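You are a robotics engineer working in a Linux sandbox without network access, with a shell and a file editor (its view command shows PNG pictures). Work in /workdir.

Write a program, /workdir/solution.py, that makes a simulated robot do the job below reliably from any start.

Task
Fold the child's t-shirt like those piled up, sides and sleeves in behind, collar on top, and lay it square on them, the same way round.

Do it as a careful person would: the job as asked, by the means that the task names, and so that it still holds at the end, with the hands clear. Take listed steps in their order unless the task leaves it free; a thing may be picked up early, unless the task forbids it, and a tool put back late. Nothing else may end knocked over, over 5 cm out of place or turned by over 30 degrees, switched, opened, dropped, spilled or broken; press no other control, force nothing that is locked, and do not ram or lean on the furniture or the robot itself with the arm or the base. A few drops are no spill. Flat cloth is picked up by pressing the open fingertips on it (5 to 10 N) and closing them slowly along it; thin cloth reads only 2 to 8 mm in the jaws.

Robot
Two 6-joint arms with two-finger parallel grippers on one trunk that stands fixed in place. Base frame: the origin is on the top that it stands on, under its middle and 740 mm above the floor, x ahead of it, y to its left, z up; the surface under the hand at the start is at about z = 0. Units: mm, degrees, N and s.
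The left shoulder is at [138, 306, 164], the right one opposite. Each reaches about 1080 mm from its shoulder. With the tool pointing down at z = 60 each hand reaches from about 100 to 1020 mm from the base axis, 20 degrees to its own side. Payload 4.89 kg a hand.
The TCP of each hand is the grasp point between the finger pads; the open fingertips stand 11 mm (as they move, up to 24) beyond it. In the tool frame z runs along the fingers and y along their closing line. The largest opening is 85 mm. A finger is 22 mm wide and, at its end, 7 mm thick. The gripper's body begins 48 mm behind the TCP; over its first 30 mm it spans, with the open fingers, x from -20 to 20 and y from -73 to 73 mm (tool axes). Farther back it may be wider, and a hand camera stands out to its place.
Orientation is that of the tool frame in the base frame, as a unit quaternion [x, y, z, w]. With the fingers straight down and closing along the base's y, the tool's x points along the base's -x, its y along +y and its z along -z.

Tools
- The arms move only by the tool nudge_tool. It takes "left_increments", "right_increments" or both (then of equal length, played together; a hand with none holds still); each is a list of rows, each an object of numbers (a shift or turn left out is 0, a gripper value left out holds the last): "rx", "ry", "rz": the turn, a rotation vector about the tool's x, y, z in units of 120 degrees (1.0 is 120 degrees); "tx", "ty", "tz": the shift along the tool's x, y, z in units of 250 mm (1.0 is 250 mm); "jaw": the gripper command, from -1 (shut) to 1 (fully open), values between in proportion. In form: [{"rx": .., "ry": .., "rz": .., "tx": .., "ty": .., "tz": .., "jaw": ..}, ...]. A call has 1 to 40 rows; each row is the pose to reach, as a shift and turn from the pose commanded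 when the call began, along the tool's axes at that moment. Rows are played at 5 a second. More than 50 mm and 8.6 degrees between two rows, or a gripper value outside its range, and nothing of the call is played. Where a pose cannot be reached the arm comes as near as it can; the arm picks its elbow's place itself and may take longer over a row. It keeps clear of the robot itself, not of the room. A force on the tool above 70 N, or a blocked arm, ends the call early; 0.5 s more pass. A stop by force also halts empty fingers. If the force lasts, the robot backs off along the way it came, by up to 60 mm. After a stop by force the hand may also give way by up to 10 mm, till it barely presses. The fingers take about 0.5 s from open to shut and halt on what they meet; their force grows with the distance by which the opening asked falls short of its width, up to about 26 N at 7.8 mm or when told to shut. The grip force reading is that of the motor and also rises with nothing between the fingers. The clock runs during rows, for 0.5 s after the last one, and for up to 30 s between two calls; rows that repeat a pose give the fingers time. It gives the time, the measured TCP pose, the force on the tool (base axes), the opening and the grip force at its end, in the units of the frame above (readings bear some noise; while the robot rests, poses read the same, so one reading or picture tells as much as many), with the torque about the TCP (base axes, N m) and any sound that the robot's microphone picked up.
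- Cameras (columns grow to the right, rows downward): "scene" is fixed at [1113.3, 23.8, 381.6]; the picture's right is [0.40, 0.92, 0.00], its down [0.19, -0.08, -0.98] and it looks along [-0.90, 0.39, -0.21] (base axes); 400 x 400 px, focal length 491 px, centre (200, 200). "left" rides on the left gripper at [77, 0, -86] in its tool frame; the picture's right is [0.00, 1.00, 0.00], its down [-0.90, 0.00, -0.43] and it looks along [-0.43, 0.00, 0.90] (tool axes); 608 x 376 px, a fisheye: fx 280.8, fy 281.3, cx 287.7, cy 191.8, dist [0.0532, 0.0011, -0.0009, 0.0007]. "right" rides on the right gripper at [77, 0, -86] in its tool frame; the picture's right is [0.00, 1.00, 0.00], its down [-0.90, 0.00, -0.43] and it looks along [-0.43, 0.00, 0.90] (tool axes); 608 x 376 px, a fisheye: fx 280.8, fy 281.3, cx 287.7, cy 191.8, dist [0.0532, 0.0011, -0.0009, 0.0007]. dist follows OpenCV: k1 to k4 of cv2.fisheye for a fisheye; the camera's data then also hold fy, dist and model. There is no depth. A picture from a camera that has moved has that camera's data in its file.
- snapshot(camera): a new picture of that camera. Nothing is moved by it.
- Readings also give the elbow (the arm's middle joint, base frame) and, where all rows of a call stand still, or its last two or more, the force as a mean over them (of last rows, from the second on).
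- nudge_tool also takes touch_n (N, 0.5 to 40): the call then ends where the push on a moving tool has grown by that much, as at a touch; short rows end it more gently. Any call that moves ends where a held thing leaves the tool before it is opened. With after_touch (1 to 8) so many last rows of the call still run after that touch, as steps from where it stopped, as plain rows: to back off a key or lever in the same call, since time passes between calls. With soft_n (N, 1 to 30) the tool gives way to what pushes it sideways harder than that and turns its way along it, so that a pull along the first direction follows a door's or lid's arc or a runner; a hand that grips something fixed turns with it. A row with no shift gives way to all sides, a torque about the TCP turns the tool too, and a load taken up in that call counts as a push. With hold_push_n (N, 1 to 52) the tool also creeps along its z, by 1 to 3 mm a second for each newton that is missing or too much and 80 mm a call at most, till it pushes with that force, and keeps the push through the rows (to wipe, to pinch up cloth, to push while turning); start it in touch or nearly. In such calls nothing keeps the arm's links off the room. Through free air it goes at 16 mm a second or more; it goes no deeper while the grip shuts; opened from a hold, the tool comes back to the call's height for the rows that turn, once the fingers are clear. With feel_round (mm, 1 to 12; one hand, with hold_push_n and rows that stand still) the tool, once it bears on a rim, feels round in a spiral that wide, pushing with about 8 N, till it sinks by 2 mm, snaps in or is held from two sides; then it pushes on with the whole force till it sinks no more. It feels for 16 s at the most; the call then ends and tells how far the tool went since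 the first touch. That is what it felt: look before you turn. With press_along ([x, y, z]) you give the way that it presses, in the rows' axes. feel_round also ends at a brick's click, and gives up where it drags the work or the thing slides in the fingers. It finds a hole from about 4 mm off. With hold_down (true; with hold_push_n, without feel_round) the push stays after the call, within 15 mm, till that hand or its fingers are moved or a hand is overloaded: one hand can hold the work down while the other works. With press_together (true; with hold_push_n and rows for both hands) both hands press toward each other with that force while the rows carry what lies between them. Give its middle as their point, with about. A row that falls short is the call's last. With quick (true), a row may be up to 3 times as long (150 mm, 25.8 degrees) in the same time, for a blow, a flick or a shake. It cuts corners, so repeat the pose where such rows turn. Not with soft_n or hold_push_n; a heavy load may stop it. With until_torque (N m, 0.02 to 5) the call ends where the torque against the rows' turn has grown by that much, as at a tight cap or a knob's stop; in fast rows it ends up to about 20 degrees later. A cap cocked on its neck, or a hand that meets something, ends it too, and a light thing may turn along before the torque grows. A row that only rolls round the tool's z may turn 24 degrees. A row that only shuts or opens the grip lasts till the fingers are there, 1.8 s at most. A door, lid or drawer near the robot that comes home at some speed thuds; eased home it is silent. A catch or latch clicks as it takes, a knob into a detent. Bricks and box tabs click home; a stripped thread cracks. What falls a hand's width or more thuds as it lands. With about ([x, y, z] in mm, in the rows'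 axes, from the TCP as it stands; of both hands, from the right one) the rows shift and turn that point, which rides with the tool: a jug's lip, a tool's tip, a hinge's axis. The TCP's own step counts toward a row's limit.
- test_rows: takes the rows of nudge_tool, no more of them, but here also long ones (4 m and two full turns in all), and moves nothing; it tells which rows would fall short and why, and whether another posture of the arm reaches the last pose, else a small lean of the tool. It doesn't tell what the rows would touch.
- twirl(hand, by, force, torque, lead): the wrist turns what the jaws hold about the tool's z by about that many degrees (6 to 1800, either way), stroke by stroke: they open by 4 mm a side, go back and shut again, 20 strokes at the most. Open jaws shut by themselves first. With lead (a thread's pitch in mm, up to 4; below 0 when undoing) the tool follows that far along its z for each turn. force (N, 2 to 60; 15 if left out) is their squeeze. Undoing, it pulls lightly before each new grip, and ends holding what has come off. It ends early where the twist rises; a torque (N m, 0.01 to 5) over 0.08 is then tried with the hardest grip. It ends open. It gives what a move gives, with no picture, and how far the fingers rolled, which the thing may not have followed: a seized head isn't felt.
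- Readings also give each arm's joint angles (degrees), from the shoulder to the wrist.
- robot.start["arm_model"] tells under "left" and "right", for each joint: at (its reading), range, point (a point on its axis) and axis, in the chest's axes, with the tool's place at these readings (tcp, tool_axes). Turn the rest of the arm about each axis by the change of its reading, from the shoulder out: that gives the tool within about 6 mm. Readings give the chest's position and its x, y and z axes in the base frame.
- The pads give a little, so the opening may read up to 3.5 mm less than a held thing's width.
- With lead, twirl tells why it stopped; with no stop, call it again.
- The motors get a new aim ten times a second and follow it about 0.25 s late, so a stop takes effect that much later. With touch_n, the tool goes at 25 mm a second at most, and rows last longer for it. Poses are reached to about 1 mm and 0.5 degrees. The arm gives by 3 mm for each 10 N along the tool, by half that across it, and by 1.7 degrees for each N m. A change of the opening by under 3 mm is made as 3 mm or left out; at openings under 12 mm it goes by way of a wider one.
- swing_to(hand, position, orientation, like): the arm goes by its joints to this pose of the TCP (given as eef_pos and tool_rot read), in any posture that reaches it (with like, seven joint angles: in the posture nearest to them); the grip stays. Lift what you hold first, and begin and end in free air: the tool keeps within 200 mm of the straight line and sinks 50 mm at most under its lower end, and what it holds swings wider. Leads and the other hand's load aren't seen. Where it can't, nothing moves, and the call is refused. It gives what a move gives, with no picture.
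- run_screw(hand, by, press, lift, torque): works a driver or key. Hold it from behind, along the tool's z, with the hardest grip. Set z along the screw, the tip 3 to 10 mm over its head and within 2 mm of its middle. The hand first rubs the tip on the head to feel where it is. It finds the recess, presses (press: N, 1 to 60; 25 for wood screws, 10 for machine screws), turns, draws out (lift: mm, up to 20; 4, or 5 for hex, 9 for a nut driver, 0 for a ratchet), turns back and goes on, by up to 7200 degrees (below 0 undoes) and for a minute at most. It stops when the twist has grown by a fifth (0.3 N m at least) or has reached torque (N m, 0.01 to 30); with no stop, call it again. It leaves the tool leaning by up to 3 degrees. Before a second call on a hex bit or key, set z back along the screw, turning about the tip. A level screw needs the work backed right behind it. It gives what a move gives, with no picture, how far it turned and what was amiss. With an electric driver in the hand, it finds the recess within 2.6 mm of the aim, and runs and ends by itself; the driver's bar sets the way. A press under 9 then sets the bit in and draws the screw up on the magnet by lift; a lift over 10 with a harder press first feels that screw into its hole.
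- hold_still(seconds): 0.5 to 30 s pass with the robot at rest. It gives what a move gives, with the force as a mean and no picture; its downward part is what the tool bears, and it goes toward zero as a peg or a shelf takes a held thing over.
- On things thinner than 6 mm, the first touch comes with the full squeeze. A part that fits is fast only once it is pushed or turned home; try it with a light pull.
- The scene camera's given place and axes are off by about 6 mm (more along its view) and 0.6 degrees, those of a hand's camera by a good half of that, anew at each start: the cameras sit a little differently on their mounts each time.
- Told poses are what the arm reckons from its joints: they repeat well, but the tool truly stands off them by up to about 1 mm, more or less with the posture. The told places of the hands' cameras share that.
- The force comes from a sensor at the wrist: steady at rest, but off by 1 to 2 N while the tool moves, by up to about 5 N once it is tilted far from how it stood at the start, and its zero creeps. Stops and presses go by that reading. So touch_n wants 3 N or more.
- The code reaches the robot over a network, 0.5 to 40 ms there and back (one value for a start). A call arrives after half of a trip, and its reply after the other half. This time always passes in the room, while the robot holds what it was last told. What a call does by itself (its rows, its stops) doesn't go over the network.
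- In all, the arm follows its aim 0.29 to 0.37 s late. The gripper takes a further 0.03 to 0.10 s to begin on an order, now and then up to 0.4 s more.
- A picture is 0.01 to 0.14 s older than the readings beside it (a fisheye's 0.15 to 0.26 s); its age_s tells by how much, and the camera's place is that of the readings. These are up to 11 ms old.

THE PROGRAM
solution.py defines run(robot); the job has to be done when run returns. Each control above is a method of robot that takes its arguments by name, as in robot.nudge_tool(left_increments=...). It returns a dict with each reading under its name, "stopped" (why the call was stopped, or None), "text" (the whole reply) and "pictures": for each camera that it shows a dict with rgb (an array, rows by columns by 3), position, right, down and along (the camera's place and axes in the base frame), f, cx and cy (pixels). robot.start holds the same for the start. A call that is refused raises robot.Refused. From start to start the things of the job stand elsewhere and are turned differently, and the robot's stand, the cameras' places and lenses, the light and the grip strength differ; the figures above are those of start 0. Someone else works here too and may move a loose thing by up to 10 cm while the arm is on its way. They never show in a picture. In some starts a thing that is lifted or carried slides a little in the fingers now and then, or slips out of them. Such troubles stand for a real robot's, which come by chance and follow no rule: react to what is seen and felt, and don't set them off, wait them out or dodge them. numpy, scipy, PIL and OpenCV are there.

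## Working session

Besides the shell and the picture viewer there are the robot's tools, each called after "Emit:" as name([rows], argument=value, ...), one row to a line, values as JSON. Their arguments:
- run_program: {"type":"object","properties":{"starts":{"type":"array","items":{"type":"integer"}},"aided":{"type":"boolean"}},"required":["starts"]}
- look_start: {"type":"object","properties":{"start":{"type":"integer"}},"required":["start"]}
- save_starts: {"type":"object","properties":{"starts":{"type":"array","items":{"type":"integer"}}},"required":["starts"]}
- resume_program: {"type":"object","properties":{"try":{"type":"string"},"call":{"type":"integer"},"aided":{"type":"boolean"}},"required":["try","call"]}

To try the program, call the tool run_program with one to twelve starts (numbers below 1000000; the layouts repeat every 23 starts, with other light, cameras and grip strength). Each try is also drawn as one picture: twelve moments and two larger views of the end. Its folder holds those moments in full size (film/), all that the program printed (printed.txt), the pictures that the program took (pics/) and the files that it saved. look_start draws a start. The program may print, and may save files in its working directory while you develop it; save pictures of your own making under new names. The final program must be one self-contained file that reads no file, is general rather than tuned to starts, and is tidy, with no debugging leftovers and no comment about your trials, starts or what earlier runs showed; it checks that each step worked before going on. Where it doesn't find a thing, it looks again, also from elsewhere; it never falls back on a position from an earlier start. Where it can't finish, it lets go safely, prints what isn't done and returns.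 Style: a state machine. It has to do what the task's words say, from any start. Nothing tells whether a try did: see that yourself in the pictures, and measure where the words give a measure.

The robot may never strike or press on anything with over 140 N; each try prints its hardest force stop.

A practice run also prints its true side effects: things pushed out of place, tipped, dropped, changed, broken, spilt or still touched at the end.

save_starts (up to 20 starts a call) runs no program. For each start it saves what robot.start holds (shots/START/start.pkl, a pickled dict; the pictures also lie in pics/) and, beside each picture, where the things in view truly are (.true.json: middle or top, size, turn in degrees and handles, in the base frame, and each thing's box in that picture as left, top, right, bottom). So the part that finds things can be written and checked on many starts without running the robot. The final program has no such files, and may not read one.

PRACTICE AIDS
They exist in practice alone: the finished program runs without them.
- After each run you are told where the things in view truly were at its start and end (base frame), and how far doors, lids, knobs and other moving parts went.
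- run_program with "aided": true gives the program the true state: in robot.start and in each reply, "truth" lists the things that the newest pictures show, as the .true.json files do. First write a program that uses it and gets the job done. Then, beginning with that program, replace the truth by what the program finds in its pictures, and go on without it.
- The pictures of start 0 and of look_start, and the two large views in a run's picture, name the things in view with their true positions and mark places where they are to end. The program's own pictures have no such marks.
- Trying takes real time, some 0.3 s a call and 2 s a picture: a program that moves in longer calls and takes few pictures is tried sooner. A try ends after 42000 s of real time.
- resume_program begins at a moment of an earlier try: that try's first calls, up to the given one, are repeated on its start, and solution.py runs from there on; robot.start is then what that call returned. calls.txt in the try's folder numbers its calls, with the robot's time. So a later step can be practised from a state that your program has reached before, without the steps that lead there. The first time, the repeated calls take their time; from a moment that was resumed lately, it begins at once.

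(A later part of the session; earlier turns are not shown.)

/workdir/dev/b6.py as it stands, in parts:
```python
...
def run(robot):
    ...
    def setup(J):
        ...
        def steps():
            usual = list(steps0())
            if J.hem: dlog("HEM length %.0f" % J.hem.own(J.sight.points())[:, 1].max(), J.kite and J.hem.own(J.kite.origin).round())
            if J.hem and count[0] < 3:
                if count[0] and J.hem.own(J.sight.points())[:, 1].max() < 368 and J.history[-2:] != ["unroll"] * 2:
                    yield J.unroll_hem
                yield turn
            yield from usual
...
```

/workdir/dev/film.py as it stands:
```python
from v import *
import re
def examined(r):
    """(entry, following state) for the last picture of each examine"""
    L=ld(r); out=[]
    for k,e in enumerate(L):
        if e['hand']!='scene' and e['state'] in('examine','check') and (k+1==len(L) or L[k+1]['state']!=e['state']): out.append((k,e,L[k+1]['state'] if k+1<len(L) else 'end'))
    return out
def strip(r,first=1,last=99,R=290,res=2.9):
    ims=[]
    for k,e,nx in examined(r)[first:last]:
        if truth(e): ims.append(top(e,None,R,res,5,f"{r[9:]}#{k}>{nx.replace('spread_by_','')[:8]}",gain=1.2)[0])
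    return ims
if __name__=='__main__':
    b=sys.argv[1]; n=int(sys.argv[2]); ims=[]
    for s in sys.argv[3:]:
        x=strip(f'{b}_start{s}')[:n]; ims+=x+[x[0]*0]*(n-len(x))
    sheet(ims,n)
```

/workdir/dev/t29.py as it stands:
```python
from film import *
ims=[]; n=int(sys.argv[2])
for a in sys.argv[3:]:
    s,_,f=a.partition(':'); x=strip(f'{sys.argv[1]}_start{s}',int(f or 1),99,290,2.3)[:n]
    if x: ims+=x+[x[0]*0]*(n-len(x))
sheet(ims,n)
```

Emit:
run_program(starts=[253,254,255,256,258,259,262,270,264,287,266,289], aided=true)

```text
start 253: the program ran to its end; ended at 335 s after 141 calls; force stops 1, the hardest at 81 N; side effects: none; picture: runs/020_start253/film.png
truly, at the start (base frame, mm): small t-shirt middle [474.0, 533.0, 32.0], its own corners (two of the hem, then the upper outer ends) [[561.0, 481.0, 6.0], [511.0, 555.0, 2.0], [479.0, 634.0, 3.0], [428.0, 444.0, 1.0]], the middle of its top edge [380.0, 583.0, 9.0], 23% lying open
truly, at the end (base frame, mm): small t-shirt middle [368.0, 39.0, 12.0], its own corners (two of the hem, then the upper outer ends) [[349.0, -204.0, 2.0], [296.0, 57.0, 12.0], [307.0, 236.0, 8.0], [404.0, 62.0, 35.0]], the middle of its top edge [417.0, 149.0, 2.0], 43% lying open
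turn: stopped in row 13 (right hand): the force on the tool passed its limit at 81 N (the readings are from after the stop); the commanded pose is now the measured one
not done: the shirt is not folded and on the pile
survey draw_out ends corner cuffs hem unroll_hem unroll_hem cuffs unroll_hem unroll_hem hem unroll_hem unroll_hem hem recover corner cuffs corner cuffs draw_out TIMEOUT t=335

start 254: the program ran to its end; ended at 387 s after 147 calls; force stops 0; side effects: none; picture: runs/020_start254/film.png
truly, at the start (base frame, mm): small t-shirt middle [481.0, 508.0, 32.0], its own corners (two of the hem, then the upper outer ends) [[582.0, 496.0, 6.0], [505.0, 542.0, 2.0], [444.0, 602.0, 3.0], [476.0, 407.0, 1.0]], the middle of its top edge [375.0, 514.0, 9.0], 23% lying open; folded t-shirt middle [671.0, 322.0, 30.0], turned 57.0 degrees
truly, at the end (base frame, mm): small t-shirt middle [686.0, 317.0, 54.0], its own corners (two of the hem, then the upper outer ends) [[620.0, 333.0, 61.0], [672.0, 388.0, 55.0], [631.0, 334.0, 50.0], [667.0, 360.0, 54.0]], the middle of its top edge [603.0, 373.0, 42.0], 28% lying open
done: the shirt lies folded on the pile
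survey draw_out ends corner cuffs hem hem unroll_hem unroll_hem hem cuffs hem tuck tuck fold_in_half stack check pat_square check pat_square check t=387

start 255: the program ran to its end; ended at 334 s after 138 calls; force stops 0; side effects: none; picture: runs/020_start255/film.png
truly, at the start (base frame, mm): small t-shirt middle [529.0, 561.0, 32.0], its own corners (two of the hem, then the upper outer ends) [[616.0, 509.0, 6.0], [566.0, 583.0, 2.0], [534.0, 663.0, 3.0], [483.0, 472.0, 1.0]], the middle of its top edge [436.0, 611.0, 9.0], 23% lying open; folded t-shirt middle [688.0, 343.0, 30.0], turned 53.0 degrees; folded t-shirt middle [687.0, 338.0, 10.0], turned 52.0 degrees
truly, at the end (base frame, mm): small t-shirt middle [297.0, 34.0, 5.0], its own corners (two of the hem, then the upper outer ends) [[118.0, 127.0, 9.0], [184.0, -150.0, 23.0], [409.0, -85.0, 1.0], [320.0, 204.0, 1.0]], the middle of its top edge [463.0, 88.0, 2.0], 86% lying open
unroll_hem: the arms have no room for the move
not done: the shirt is not folded and on the pile
survey draw_out ends corner cuffs hem unroll_hem hem unroll_hem unroll_hem recover corner cuffs corner cuffs cuffs unroll_hem unroll_hem hem hem TIMEOUT t=334

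start 256: the program ran to its end; ended at 335 s after 130 calls; force stops 0; side effects: none; picture: runs/020_start256/film.png
truly, at the start (base frame, mm): small t-shirt middle [488.0, 551.0, 32.0], its own corners (two of the hem, then the upper outer ends) [[570.0, 492.0, 6.0], [526.0, 570.0, 2.0], [502.0, 652.0, 3.0], [434.0, 466.0, 1.0]], the middle of its top edge [399.0, 609.0, 9.0], 23% lying open
truly, at the end (base frame, mm): small t-shirt middle [308.0, -68.0, 10.0], its own corners (two of the hem, then the upper outer ends) [[519.0, -153.0, 10.0], [310.0, -197.0, 23.0], [161.0, 79.0, 5.0], [326.0, -183.0, 7.0]], the middle of its top edge [309.0, 32.0, 19.0], 49% lying open
not done: the shirt is not folded and on the pile
survey draw_out ends corner cuffs hem unroll_hem hem unroll_hem hem hem unroll_hem tuck draw_out ends corner cuffs TIMEOUT t=335

start 258: the program ran to its end; ended at 350 s after 137 calls; force stops 0; side effects: none; picture: runs/020_start258/film.png
truly, at the start (base frame, mm): small t-shirt middle [522.0, -255.0, 32.0], its own corners (two of the hem, then the upper outer ends) [[447.0, -323.0, 6.0], [532.0, -296.0, 2.0], [618.0, -290.0, 3.0], [450.0, -184.0, 1.0]], the middle of its top edge [597.0, -180.0, 9.0], 23% lying open; folded t-shirt middle [330.0, -500.0, 30.0], turned -48.0 degrees; folded t-shirt middle [326.0, -500.0, 10.0], turned -49.0 degrees
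truly, at the end (base frame, mm): small t-shirt middle [369.0, -128.0, 5.0], its own corners (two of the hem, then the upper outer ends) [[236.0, 81.0, 10.0], [152.0, -179.0, 3.0], [415.0, -348.0, 19.0], [539.0, 30.0, 2.0]], the middle of its top edge [511.0, -197.0, 2.0], 88% lying open; folded t-shirt middle [330.0, -500.0, 30.0], turned -48.0 degrees; folded t-shirt middle [326.0, -500.0, 10.0], turned -49.0 degrees
not done: the shirt is not folded and on the pile
survey draw_out ends cuffs hem unroll_hem cuffs unroll_hem hem unroll_hem hem hem unroll_hem hem corner cuffs cuffs TIMEOUT t=350

start 259: the program ran to its end; ended at 347 s after 131 calls; force stops 0; side effects: none; picture: runs/020_start259/film.png
truly, at the start (base frame, mm): small t-shirt middle [623.0, -423.0, 32.0], its own corners (two of the hem, then the upper outer ends) [[554.0, -498.0, 6.0], [636.0, -464.0, 2.0], [721.0, -449.0, 3.0], [544.0, -360.0, 1.0]], the middle of its top edge [690.0, -342.0, 9.0], 23% lying open; folded t-shirt middle [397.0, -633.0, 30.0], turned -46.0 degrees; folded t-shirt middle [393.0, -634.0, 10.0], turned -48.0 degrees
truly, at the end (base frame, mm): small t-shirt middle [397.0, -161.0, 6.0], its own corners (two of the hem, then the upper outer ends) [[522.0, 35.0, 9.0], [377.0, 11.0, 6.0], [246.0, -269.0, 11.0], [260.0, -106.0, 3.0]], the middle of its top edge [337.0, -322.0, 9.0], 58% lying open; folded t-shirt middle [397.0, -633.0, 30.0], turned -46.0 degrees; folded t-shirt middle [393.0, -634.0, 10.0], turned -48.0 degrees
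not done: the shirt is not folded and on the pile
survey draw_out ends cuffs hem unroll_hem unroll_hem hem unroll_hem corner cuffs unroll_hem corner cuffs unroll_hem corner cuffs TIMEOUT t=346

start 262: the program ran to its end; ended at 353 s after 132 calls; force stops 0; side effects: none; picture: runs/020_start262/film.png
truly, at the start (base frame, mm): small t-shirt middle [602.0, -412.0, 32.0], its own corners (two of the hem, then the upper outer ends) [[556.0, -503.0, 6.0], [626.0, -448.0, 2.0], [703.0, -410.0, 3.0], [509.0, -373.0, 1.0]], the middle of its top edge [644.0, -315.0, 9.0], 23% lying open; folded t-shirt middle [404.0, -604.0, 30.0], turned -44.0 degrees; folded t-shirt middle [401.0, -604.0, 10.0], turned -46.0 degrees
truly, at the end (base frame, mm): small t-shirt middle [324.0, -35.0, 14.0], its own corners (two of the hem, then the upper outer ends) [[300.0, 56.0, 10.0], [395.0, -26.0, 14.0], [326.0, 40.0, 10.0], [383.0, -29.0, 23.0]], the middle of its top edge [407.0, 29.0, 2.0], 28% lying open; folded t-shirt middle [404.0, -604.0, 30.0], turned -44.0 degrees; folded t-shirt middle [401.0, -604.0, 10.0], turned -46.0 degrees
tuck_again: the left hand holds too little cloth
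not done: the shirt is not folded and on the pile
survey draw_out ends cuffs hem unroll_hem cuffs hem unroll_hem hem hem tuck tuck tuck_again recover fold_in_half TIMEOUT t=353

start 270: the program ran to its end; ended at 338 s after 141 calls; force stops 0; side effects: none; picture: runs/020_start270/film.png
truly, at the start (base frame, mm): small t-shirt middle [515.0, -282.0, 32.0], its own corners (two of the hem, then the upper outer ends) [[448.0, -358.0, 6.0], [530.0, -322.0, 2.0], [614.0, -306.0, 3.0], [436.0, -220.0, 1.0]], the middle of its top edge [581.0, -199.0, 9.0], 23% lying open; folded t-shirt middle [285.0, -494.0, 30.0], turned -53.0 degrees; folded t-shirt middle [281.0, -496.0, 10.0], turned -54.0 degrees
truly, at the end (base frame, mm): small t-shirt middle [372.0, -85.0, 4.0], its own corners (two of the hem, then the upper outer ends) [[610.0, -49.0, 3.0], [411.0, 151.0, 6.0], [191.0, -50.0, 1.0], [454.0, -302.0, 8.0]], the middle of its top edge [241.0, -204.0, 2.0], 95% lying open; folded t-shirt middle [285.0, -494.0, 30.0], turned -53.0 degrees; folded t-shirt middle [281.0, -496.0, 10.0], turned -54.0 degrees
not done: the shirt is not folded and on the pile
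survey draw_out ends corner cuffs corner cuffs draw_out ends hem unroll_hem hem cuffs unroll_hem unroll_hem hem cuffs hem TIMEOUT t=338

start 264: the program ran to its end; ended at 367 s after 151 calls; force stops 0; side effects: child tee is still touched; picture: runs/020_start264/film.png
truly, at the start (base frame, mm): small t-shirt middle [189.0, 210.0, 32.0], its own corners (two of the hem, then the upper outer ends) [[270.0, 149.0, 6.0], [228.0, 228.0, 2.0], [205.0, 311.0, 3.0], [134.0, 126.0, 1.0]], the middle of its top edge [102.0, 270.0, 9.0], 23% lying open; folded t-shirt middle [385.0, 43.0, 30.0], turned 26.0 degrees; folded t-shirt middle [388.0, 38.0, 10.0], turned 25.0 degrees
truly, at the end (base frame, mm): small t-shirt middle [189.0, -76.0, 12.0], its own corners (two of the hem, then the upper outer ends) [[248.0, -152.0, 2.0], [307.0, -271.0, 2.0], [152.0, -120.0, 1.0], [185.0, 142.0, 9.0]], the middle of its top edge [59.0, 9.0, 47.0], 58% lying open
tuck_again: the arms have no room for the move
spread_by_corner: the left hand fell short
not done: the shirt is not folded and on the pile
survey draw_out ends cuffs cuffs hem tuck tuck tuck_again recover draw_out ends corner cuffs recover draw_out TIMEOUT t=367

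start 287: the program ran to its end; ended at 331 s after 239 calls; force stops 0; side effects: none; picture: runs/020_start287/film.png
truly, at the start (base frame, mm): small t-shirt middle [189.0, 210.0, 32.0], its own corners (two of the hem, then the upper outer ends) [[270.0, 149.0, 6.0], [228.0, 228.0, 2.0], [205.0, 311.0, 3.0], [134.0, 126.0, 1.0]], the middle of its top edge [102.0, 270.0, 9.0], 23% lying open; folded t-shirt middle [385.0, 43.0, 30.0], turned 26.0 degrees; folded t-shirt middle [388.0, 38.0, 10.0], turned 25.0 degrees
truly, at the end (base frame, mm): small t-shirt middle [158.0, -215.0, 7.0], its own corners (two of the hem, then the upper outer ends) [[363.0, -120.0, 7.0], [104.0, 9.0, 6.0], [-72.0, -226.0, 5.0], [302.0, -399.0, 4.0]], the middle of its top edge [155.0, -221.0, 3.0], 73% lying open; folded t-shirt middle [388.0, 38.0, 10.0], turned 25.0 degrees; folded t-shirt middle [385.0, 43.0, 30.0], turned 26.0 degrees
ped in row 1 (left hand): the arm was blocked (arm near the other arm); the commanded pose is now the measured one
examine: stopped in row 1 (left hand): the arm was blocked (arm near the other arm); the commanded pose is now the measured one
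examine: stopped in row 1 (left hand): the arm was blocked (arm near the other arm); the commanded pose is now the measured one
examine: stopped in row 1 (left hand): the arm was blocked (arm near the other arm); the commanded pose is now the measured one
examine: stopped in row 1 (left hand): the arm was blocked (arm near the other arm); the commanded pose is now the measured one
examine: stopped in row 1 (left hand): the arm was blocked (arm near the other arm); the commanded pose is now the measured one
examine: stopped in row 1 (left hand): the arm was blocked (arm near the other arm); the commanded pose is now the measured one
examine: stopped in row 1 (left hand): the arm was blocked (arm near the other arm); the commanded pose is now the measured one
examine: stopped in row 1 (left hand): the arm was blocked (arm near the other arm); the commanded pose is now the measured one
examine: stopped in row 1 (left hand): the arm was blocked (arm near the other arm); the commanded pose is now the measured one
examine: stopped in row 1 (left hand): the arm was blocked (arm near the other arm); the commanded pose is now the measured one
examine: stopped in row 1 (left hand): the arm was blocked (arm near the other arm); the commanded pose is now the measured one
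examine: stopped in row 1 (left hand): the arm was blocked (arm near the other arm); the commanded pose is now the measured one
not done: the shirt is not folded and on the pile
survey draw_out ends cuffs cuffs recover recover recover recover recover recover recover recover recover recover recover recover recover recover recover recover recover recover recover recover recover recover recover recover recover recover recover recover recover recover recover recover recover recover recover recover recover recover recover recover recover recover recover recover recover recover recover recover recover recover recover recover recover recover recover recover recover recover recover recover recover recover recover recover recover recover recover recover recover recover recover recover recover recover recover recover recover recover recover recover recover recover recover recover recover recover recover recover recover recover recover recover recover recover TIMEOUT t=331

start 266: the program ran to its end; ended at 332 s after 106 calls; force stops 0; side effects: none; picture: runs/020_start266/film.png
truly, at the start (base frame, mm): small t-shirt middle [208.0, 184.0, 32.0], its own corners (two of the hem, then the upper outer ends) [[297.0, 136.0, 6.0], [244.0, 207.0, 2.0], [208.0, 286.0, 3.0], [166.0, 92.0, 1.0]], the middle of its top edge [112.0, 229.0, 9.0], 23% lying open; folded t-shirt middle [420.0, 58.0, 30.0], turned 47.0 degrees; folded t-shirt middle [420.0, 55.0, 10.0], turned 46.0 degrees
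truly, at the end (base frame, mm): small t-shirt middle [433.0, 57.0, 55.0], its own corners (two of the hem, then the upper outer ends) [[341.0, 76.0, 53.0], [423.0, 136.0, 66.0], [401.0, 109.0, 51.0], [363.0, 71.0, 49.0]], the middle of its top edge [381.0, 137.0, 42.0], 28% lying open
stack: the left hand fell short
done: the shirt lies folded on the pile
survey draw_out ends cuffs hem tuck tuck fold_in_half stack recover check pat_square check pat_square check pat_square check t=332

start 289: the program ran to its end; ended at 347 s after 134 calls; force stops 0; side effects: none; picture: runs/020_start289/film.png
truly, at the start (base frame, mm): small t-shirt middle [208.0, 184.0, 32.0], its own corners (two of the hem, then the upper outer ends) [[297.0, 136.0, 6.0], [244.0, 207.0, 2.0], [208.0, 286.0, 3.0], [166.0, 92.0, 1.0]], the middle of its top edge [112.0, 229.0, 9.0], 23% lying open; folded t-shirt middle [420.0, 58.0, 30.0], turned 47.0 degrees; folded t-shirt middle [420.0, 55.0, 10.0], turned 46.0 degrees
truly, at the end (base frame, mm): small t-shirt middle [216.0, 356.0, 32.0], its own corners (two of the hem, then the upper outer ends) [[214.0, 323.0, 23.0], [230.0, 340.0, 92.0], [242.0, 385.0, 15.0], [221.0, 347.0, 6.0]], the middle of its top edge [251.0, 391.0, 2.0], 14% lying open
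spread_by_hem: stopped in row 2 (left hand): the arm was blocked (arm near the other arm); the commanded pose is now the measured one
recover: the right hand fell short
spread_by_hem: the left hand fell short
recover: the arms have no room for the move
not done: the shirt is not folded and on the pile
survey draw_out ends cuffs hem recover recover draw_out ends corner cuffs hem recover recover survey TIMEOUT t=347
```

```bash
cd /workdir/dev; export OMP_NUM_THREADS=1; for s in 253 254 255 256 258 259 262 270; do echo -n "$s: "; grep -E "^(VARIANT|HEM|== unroll|== spread_by_(cuffs|corner)|SETB|move.*flip)" ../runs/020_start$s/dev.txt | sed -E 's/^move.*flip.*/flip/; s/== spread_by_//; s/== unroll_hem/U/; s/HEM length /L/; s/VARIANT /\n   V/; s/ None$//' | cut -c1-40 | tr '\n' ' ' | sed 's/   V/\n   V/g'; echo; done; python log.py 020
```

```text
253: flip corner cuffs L282  
   V(34.0, 8.0) flip L335 [ -1. 235.] U L345 [ -3. 240.] U cuffs L358 [ -3. 268.] U L359 [ -3. 267.] U L359 [ -4. 266.]  
   V(28.0, 3.0) flip L340 U L361 U L378  
   V(32.0, None) flip SETBACK stopped in row 13 (right hand):  corner cuffs flip corner cuffs flip 
254: flip corner cuffs L372  
   V(28.0, 3.0) flip L378 [ -6. 272.]  
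   V(32.0, None) flip L353 U L347 U L327  
   V(34.0, 8.0) flip cuffs L364 [ -1. 268.] 
255: flip corner cuffs L284  
   V(32.0, None) flip L347 [  8. 241.] U L386 [ -4. 280.]  
   V(34.0, 8.0) flip L339 U L363 U SETBACK the arms have no room for the mo corner cuffs flip corner cuffs flip cuffs L281 U L281 U L281  
   V(28.0, 3.0) flip L352 [ -4. 251.] L360 [ -5. 253.] 
256: flip corner cuffs L299  
   V(34.0, 8.0) flip L347 [ -9. 245.] U L386 [ -1. 282.]  
   V(28.0, 3.0) flip L351 U L385  
   V(32.0, None) flip L342 [ -2. 238.] L351 [ -7. 243.] U flip corner cuffs flip 
258: cuffs flip L260 [ 19. 232.]  
   V(32.0, None) flip L347 [ -4. 247.] U cuffs L368 [-14. 270.] U L369 [-15. 272.]  
   V(34.0, 8.0) flip L344 U L376  
   V(28.0, 3.0) flip L369 [  1. 259.] L376 [ 10. 265.] U L379 [  1. 268.] corner cuffs cuffs L359 [ 28. 260.] 
259: cuffs flip L260 [ 11. 238.]  
   V(34.0, 8.0) flip L332 [  1. 234.] U L338 [ 18. 236.] U L348 [ 35. 243.]  
   V(28.0, 3.0) flip L363 U corner cuffs flip L240 U corner cuffs flip L324 U corner cuffs flip 
262: cuffs flip L267 [ 10. 252.]  
   V(34.0, 8.0) flip L349 [ -3. 246.] U cuffs L374 [ -7. 276.]  
   V(28.0, 3.0) flip L367 U L371  
   V(32.0, None) flip L371 [ 28. 260.] SETBACK the left hand holds too little c 
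270: corner cuffs corner cuffs flip flip L275  
   V(32.0, None) flip L352 U L384  
   V(34.0, 8.0) flip cuffs L366 [ -0. 271.] U L368 [  1. 271.] U L368 [  0. 271.]  
   V(28.0, 3.0) flip L353 cuffs flip L282 
253 |hem flip UNROLL UNROLL . UNROLL UNROLL |hem flip UNROLL UNROLL |hem flip !stopped in row 13 (rig . . . . .
254 |hem flip |hem flip UNROLL UNROLL |hem flip . |hem [k-1,-3 l0 h145,145 e10,9] T [k0,1 l2 h139,87 e12,15] T [k-2,6 l8 h79,76 e10,16] H (155/155+12x388 k-4,101 e8 l4) (172/156+29x217 k-4,105 e8 l9) S (177/160+29x207 k-5,110 e7 l9) P (175/159+27x205 k-4,108 e6 l8) P (175/160+24x205 k-4,108 e5 l8)
255 |hem flip UNROLL |hem flip UNROLL UNROLL !the arms have no room . . . . . UNROLL UNROLL |hem flip [k6,-9 l26 h144,140 e5,33] |hem [k-2,-26 l21 h144,145 e23,12]
256 |hem flip UNROLL |hem flip UNROLL |hem flip [k-5,-11 l32 h142,140 e15,17] |hem [k-4,-14 l23 h142,146 e12,12] UNROLL [k0,-1 l2 h143,138 e9,13] T [k9,3 l15 h124,80 e6,17] . . . .
258 |hem flip UNROLL . UNROLL |hem flip UNROLL |hem flip [k1,-19 l14 h130,139 e25,0 nosleeve] |hem [k5,-13 l17 h143,136 e8,2] UNROLL [k2,-13 l11 h141,133 e9,3] |hem [k4,-9 l15 h142,138 e5,5 nosleeve] . . .
259 |hem flip UNROLL UNROLL |hem flip UNROLL . . UNROLL . . UNROLL . .
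262 |hem flip UNROLL . |hem flip UNROLL |hem flip [k21,-19 l16 h157,142 e16,55] |hem [k9,0 l3 h142,147 e7,17] T [k12,3 l10 h137,75 e8,19] T [k8,6 l10 h82,77 e5,20] AGAIN !the left hand holds to [k9,5 l8 h81,75 e5,15] H (155/140+25x389 k7,101 e6 l4) (166/153+26x210 k9,102 e8 l6)
264 |hem [k-1,-3 l3 h142,143 e11,14] T [k0,-3 l2 h141,83 e10,19] T [k-10,0 l3 h83,80 e15,21] AGAIN !the arms have no room [k-10,0 l3 h82,79 e15,21] . . . . .
266 |hem [k-4,-8 l2 h142,142 e5,11] T [k-3,-3 l8 h137,90 e5,7] T [k-1,-2 l4 h81,89 e10,9] H (164/171+10x381 k0,103 e9 l5) (185/167+37x200 k8,103 e16 l10) S !the left hand fell sho (199/166+60x196 k2,111 e16 l16) P (194/168+43x196 k4,112 e10 l13) P (189/168+35x195 k4,112 e9 l12) P (184/169+28x197 k5,115 e7 l9)
270 |hem flip UNROLL |hem flip . UNROLL UNROLL |hem flip . |hem [k0,-4 l1 h143,146 e14,9]
287 
289 |hem !stopped in row 2 (left !the right hand fell sh . . . . |hem !the left hand fell sho !the arms have no room .
```

```bash
cd /workdir/dev; export OMP_NUM_THREADS=1; rm -f ../view/a.png; python t29.py 020 8 253:3 254:3 255:3 256:3 258:2 262:2
```

```text
(no output)
```

View /workdir/view/a.png

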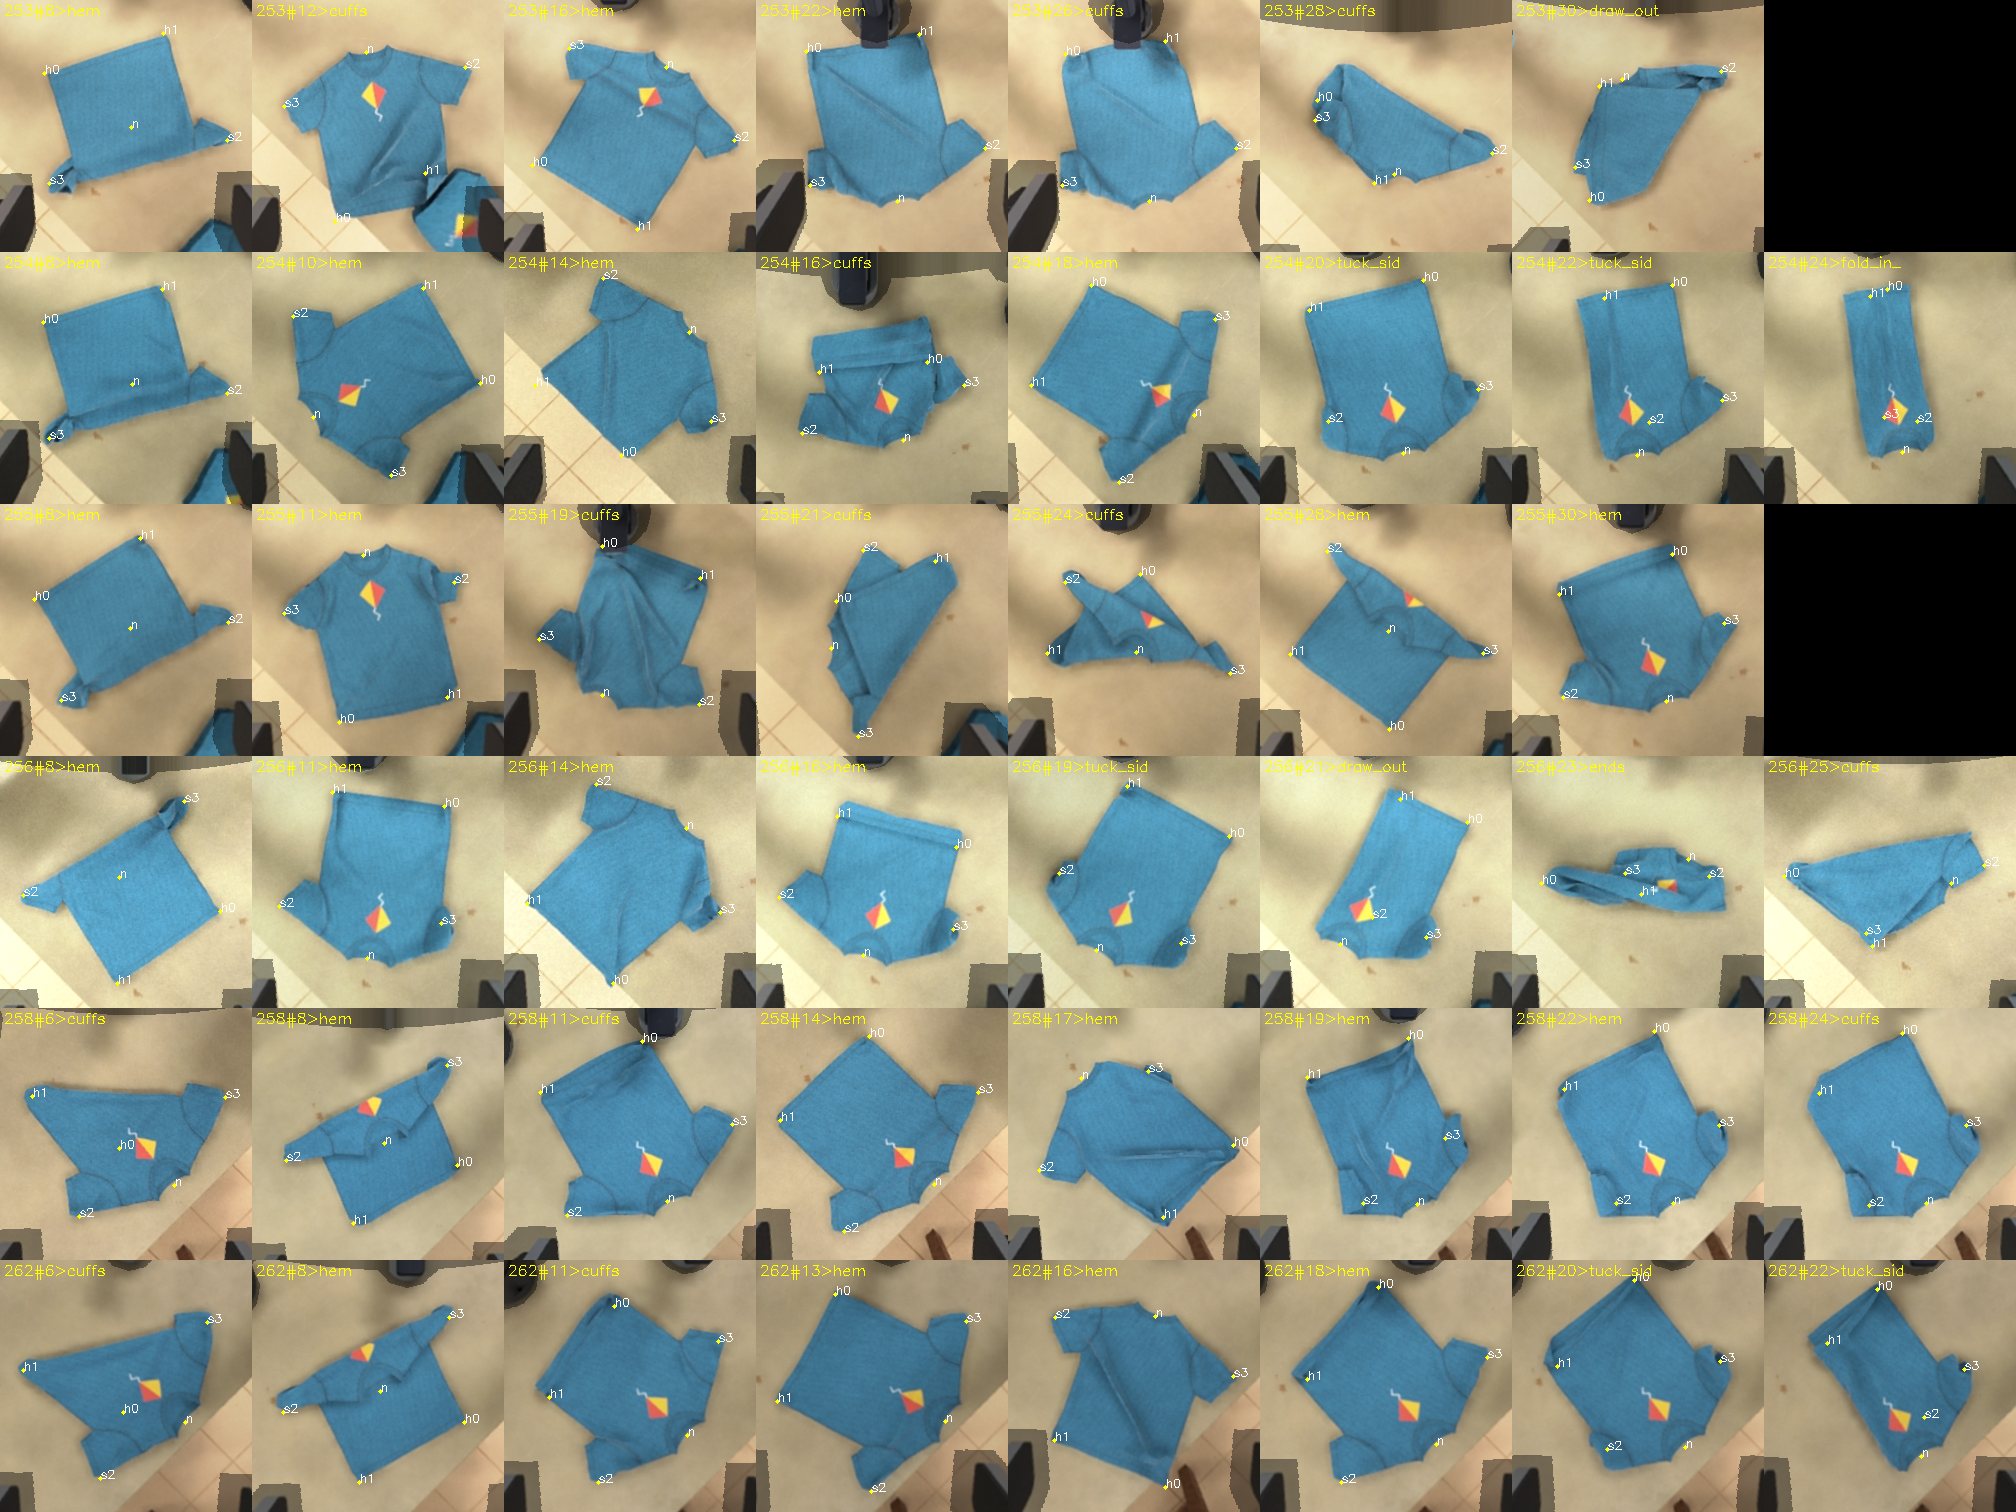

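```bash
cd /workdir/runs; echo 287; grep -v -E "^cpu|snap" 020_start287/dev.txt | awk '/== spread_by_cuffs/{c++} c>=2' | head -24 | cut -c1-330; echo; echo 289; grep -v -E "^cpu|snap" 020_start289/dev.txt | awk '/== spread_by_cuffs/{c++} c>=1' | grep -E "==|move|SETB|TEST|TEXT|stopped" | cut -c1-330 | head -50
```

```text
287
== spread_by_cuffs
move -97 flip [ 140. -280.] 60 {'left': ([278.0, -360.0], [-188.0, 20.0, -3.0], [-17.0, -189.0, 8.0, -10.0, 11.0, -7.0], 40.0), 'right': ([15.0, -216.0], [-81.0, -2.0, 12.0], [297.0, -371.0, 8.0, 98.0, 20.0, -27.0], 40.0)}
42 t=118.4 real=1060 rows=25 |l [280, -384, 151] w44.9 g0 F[1.1, 0.9, 0.6] |r [-7, -215, 151] w44.9 g0 F[-0.8, 0.0, 0.5] 
44 t=121.9 real=1152 rows=14 |l [284, -361, 36] w4.1 g25 F[1.3, 1.3, 0.1] |r [15, -211, 34] w4.1 g8 F[-0.2, -0.5, -0.1] 
45 t=128.3 real=1346 rows=29 |l [214, 150, 374] w3.6 g25 F[0.2, -0.7, 0.1] |r [475, 0, 373] w3.6 g8 F[0.1, 0.0, -0.5] 
46 t=130.6 real=1400 rows=5 |l [201, 167, 371] w3.6 g25 F[2.9, 0.8, 0.1] |r [502, -15, 374] w3.6 g8 F[-0.8, 0.6, 0.2] stopped in row 5 (left hand): the force on the tool changed by as much as was asked; the commanded pose now lies on the row's line, as far along as the tool got
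47 t=134.7 real=1526 rows=17 |l [-10, -194, 32] w3.6 g25 F[1.1, 0.9, 3.6] |r [302, -379, 28] w3.6 g7 F[0.2, 1.4, 2.5] 
48 t=136.9 real=1579 rows=8 |l [-43, -234, 81] w29.6 g0 F[1.3, -0.4, 0.6] |r [330, -413, 79] w29.6 g0 F[0.2, 0.8, 0.7] 
== examine
49 t=137.9 real=1584 rows=25 |l [-23, -201, 104] w29.6 g0 F[0.3, -0.2, 0.5] |r [343, -385, 98] w29.6 g0 F[0.2, 0.2, 0.6] 
TEXT clock: 137.9 left_eef_pos: [-22.7, -201.2, 103.7] left_tool_rot: [0.089, 0.989, 0.041, -0.111] left_contact_force: [0.3, -0.2, 0.5] left_moment: [0.03, 0.03, -0.02] left_width: 29.6 left_grip_force: 0.1 left_joint angles: [80.8, 26.7, 0.0, 92.5, 111.3, 78.8, 69.7] left_elbow: [84.0, 230.1, 543.9] right_eef_pos: [342.6, -385
SETBACK the left hand fell short
== recover
50 t=139.1 real=1586 rows=5 |l [-23, -201, 106] w44.9 g0 F[0.7, 0.3, 0.5] |r [343, -385, 99] w44.9 g0 F[0.4, 0.5, 0.3] stopped in row 4 (left hand): the arm was blocked (arm near the other arm); the commanded pose is now the measured one
== examine
51 t=139.8 real=1588 rows=36 |l [-23, -201, 106] w44.9 g0 F[0.4, 0.2, 0.0] |r [343, -385, 99] w44.9 g0 F[0.2, 0.5, 0.4] stopped in row 1 (left hand): the arm was blocked (arm near the other arm); the commanded pose is now the measured one
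TEXT clock: 139.8 left_eef_pos: [-22.6, -201.3, 105.5] left_tool_rot: [0.089, 0.989, 0.042, -0.111] left_contact_force: [0.4, 0.2, 0.0] left_moment: [-0.03, 0.05, 0.0] left_width: 44.9 left_grip_force: 0.1 left_joint angles: [80.8, 26.6, 0.0, 92.3, 111.0, 78.9, 69.7] left_elbow: [83.0, 230.9, 544.0] left hand out of reach, appro
SETBACK stopped in row 1 (left hand): the arm was blocked (arm near the other arm); the commanded pose is now the measured one
== recover
52 t=141.0 real=1591 rows=5 |l [-22, -201, 107] w44.9 g0 F[0.4, 0.9, 0.8] |r [343, -385, 100] w44.9 g0 F[0.2, 0.5, 0.4] stopped in row 4 (left hand): the arm was blocked (arm near the other arm); the commanded pose is now the measured one
== examine
53 t=141.7 real=1594 rows=36 |l [-22, -201, 107] w44.9 g0 F[-0.2, -0.1, 0.7] |r [343, -385, 100] w44.9 g0 F[0.3, 0.2, 0.5] stopped in row 1 (left hand): the arm was blocked (arm near the other arm); the commanded pose is now the measured one
TEXT clock: 141.7 left_eef_pos: [-22.5, -201.4, 107.1] left_tool_rot: [0.089, 0.989, 0.042, -0.111] left_contact_force: [-0.2, -0.1, 0.7] left_moment: [0.0, -0.03, -0.03] left_width: 44.9 left_grip_force: 0.0 left_joint angles: [80.8, 26.5, 0.0, 92.2, 110.8, 78.9, 69.7] left_elbow: [83.0, 231.9, 544.0] left hand out of reach, ap
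SETBACK stopped in row 1 (left hand): the arm was blocked (arm near the other arm); the commanded pose is now the measured one

289
== spread_by_cuffs
move -95  [ 160. -280.] 75 {'left': ([165.0, 98.0], [-7.0, 0.0, 0.0], [300.0, -318.0, 8.0, -123.0, 12.0, 9.0], 10), 'right': ([234.0, -255.0], [28.0, 7.0, 4.0], [20.0, -242.0, 8.0, -88.0, 9.0, 14.0], 10)}
33 t=98.6 real=909 rows=6 |l [452, 14, 374] w3.1 g31 F[-2.5, 0.5, -0.8] |r [65, 120, 372] w3.6 g31 F[2.3, -1.5, 0.3] stopped in row 6 (left hand): the force on the tool changed by as much as was asked; the commanded pose now lies on the row's line, as far along as the tool got
== examine
== spread_by_hem
40 TEST left hand would fall short: row 17, 18 (row 17: the arm would meet the other arm; short by 99.0 mm and 0.0 degrees; another posture of the arm reaches the last pose) right hand would fall short: row 37, 38, 39, 40 (row 37: the arm would meet the robot's body; short by 122.0 mm and 2.0 degrees; anoth
move -113  [180. 140.] -90 {'left': ([106.0, -3.0], [-151.0, 6.0, 3.0], [54.0, 140.0, 8.0, -156.0, 26.0, -9.0], 40.0), 'right': ([320.0, -65.0], [-61.0, 0.0, 0.0], [306.0, 140.0, 8.0, -45.0, 5.0, -3.0], 40.0)}
47 t=146.9 real=1333 rows=2 |l [59, -321, 423] w4.8 g4 F[0.8, -0.5, -1.0] |r [298, -323, 423] w2.8 g12 F[-0.3, -0.9, -0.9] stopped in row 2 (left hand): the arm was blocked (arm near the other arm); the commanded pose is now the measured one
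SETBACK stopped in row 2 (left hand): the arm was blocked (arm near the other arm); the commanded pose is now the measured one
== recover
TEXT clock: 150.0 left_eef_pos: [59.1, -321.1, 423.6] left_tool_rot: [0.94, 0.335, 0.037, 0.062] left_contact_force: [0.3, -0.4, -1.3] left_moment: [0.05, -0.02, 0.0] left_width: 4.8 left_grip_force: 4.0 left_joint angles: [81.5, 34.5, 0.0, 34.9, 75.5, 95.5, -59.6] left_elbow: [89.2, 180.9, 513.9] right_eef_pos: [352.4, -427.7, 
SETBACK the right hand fell short
== recover
TEXT clock: 150.8 left_eef_pos: [58.8, -321.0, 413.6] left_tool_rot: [0.94, 0.335, 0.037, 0.062] left_contact_force: [0.5, -0.7, -0.9] left_moment: [0.1, 0.03, 0.0] left_width: 4.8 left_grip_force: 3.6 left_joint angles: [81.5, 33.7, 0.0, 37.7, 77.6, 95.5, -59.6] left_elbow: [87.8, 186.0, 518.0] left hand out of reach, approache
51 t=152.0 real=1446 rows=5 |l [59, -321, 416] w44.8 g0 F[0.4, -0.4, -0.7] |r [352, -428, 436] w45.1 g0 F[1.3, -0.9, -0.6] stopped in row 4 (left hand): the arm was blocked (arm near the other arm); the commanded pose is now the measured one
TEXT clock: 152.0 left_eef_pos: [59.0, -321.1, 415.8] left_tool_rot: [0.94, 0.335, 0.037, 0.062] left_contact_force: [0.4, -0.4, -0.7] left_moment: [0.06, 0.04, -0.01] left_width: 44.8 left_grip_force: 0.1 left_joint angles: [81.5, 33.9, 0.0, 37.1, 77.1, 95.5, -59.6] left_elbow: [88.1, 185.0, 516.8] left hand out of reach, appro
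== examine
== draw_out
move 0  [120.  80.] -60 {'right': ([277.0, -268.0], [-11.0, 4.0, -1.0], [120.0, 80.0, 10.0, 30.0, 1.0, 1.0], 40.0)}
== examine
== spread_by_ends
move -33  [100. -40.] -30 {'left': ([135.0, 78.0], [38.0, 0.0, 0.0], [206.0, 143.0, 8.0, -17.0, 0.0, 0.0], 40.0), 'right': ([289.0, -255.0], [32.0, 1.0, 0.0], [-6.0, -223.0, 8.0, -21.0, -4.0, 27.0], 40.0)}
== examine
== spread_by_corner
== spread_by_cuffs
82 TEST right hand would fall short: row 39, 40 (row 39: the arm would meet the robot's body; short by 16.0 mm and 0.0 degrees; another posture of the arm reaches the last pose)
83 TEST right hand would fall short: row 39, 40 (row 39: the arm would meet the robot's body; short by 21.0 mm and 0.0 degrees; another posture of the arm reaches the last pose)
move -54 flip [ 140. -240.] 45 {'left': ([199.0, 132.0], [-46.0, 0.0, 0.0], [37.0, -137.0, 8.0, -2.0, 15.0, 8.0], 10), 'right': ([203.0, -187.0], [23.0, 4.0, 2.0], [243.0, -343.0, 8.0, 67.0, 13.0, -1.0], 10)}
== examine
== spread_by_hem
95 TEST left hand would fall short: row 33, 34 (row 33: the arm would meet the other arm; short by 8.0 mm and 3.0 degrees; another posture of the arm reaches the last pose) right hand would fall short: row 34 (row 34: the arm would meet the other arm; short by 8.0 mm and 2.0 degrees; another posture of the 
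96 TEST left hand would fall short: row 33, 34 (row 33: the arm would meet the other arm; short by 8.0 mm and 3.0 degrees; another posture of the arm reaches the last pose) right hand would fall short: row 34 (row 34: the arm would meet the other arm; short by 8.0 mm and 2.0 degrees; another posture of the 
97 TEST left hand would fall short: row 34 (row 34: the arm would meet the other arm; short by 4.0 mm and 2.0 degrees; another posture of the arm reaches the last pose)
move -118  [ 220. -120.] 105 {'left': ([214.0, 2.0], [2.0, 0.0, 0.0], [344.0, -87.0, 8.0, -119.0, 20.0, 1.0], 40.0), 'right': ([378.0, -157.0], [92.0, 0.0, 0.0], [96.0, -153.0, 8.0, -32.0, 32.0, 33.0], 40.0)}
TEXT clock: 288.4 left_eef_pos: [212.8, 350.5, 425.7] left_tool_rot: [0.853, 0.501, 0.028, -0.142] left_contact_force: [1.2, -0.2, 0.3] left_moment: [-0.03, 0.17, 0.06] left_width: 3.6 left_grip_force: 10.3 left_joint angles: [0.4, -39.9, 0.0, 103.0, 57.4, 105.7, -117.9] left_elbow: [-213.1, 415.2, 490.0] right_eef_pos: [-10.0, 
TEXT clock: 289.2 left_eef_pos: [214.2, 350.5, 425.8] left_tool_rot: [0.854, 0.5, 0.04, -0.137] left_contact_force: [0.9, -0.3, -0.4] left_moment: [0.01, 0.16, 0.04] left_width: 3.6 left_grip_force: 10.9 left_joint angles: [0.6, -40.6, 0.0, 103.5, 58.6, 105.8, -118.1] left_elbow: [-216.2, 416.0, 487.0] left hand out of reach, ap
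SETBACK the left hand fell short
== recover
SETBACK the arms have no room for the move
== recover
== examine
== survey
== examine
```

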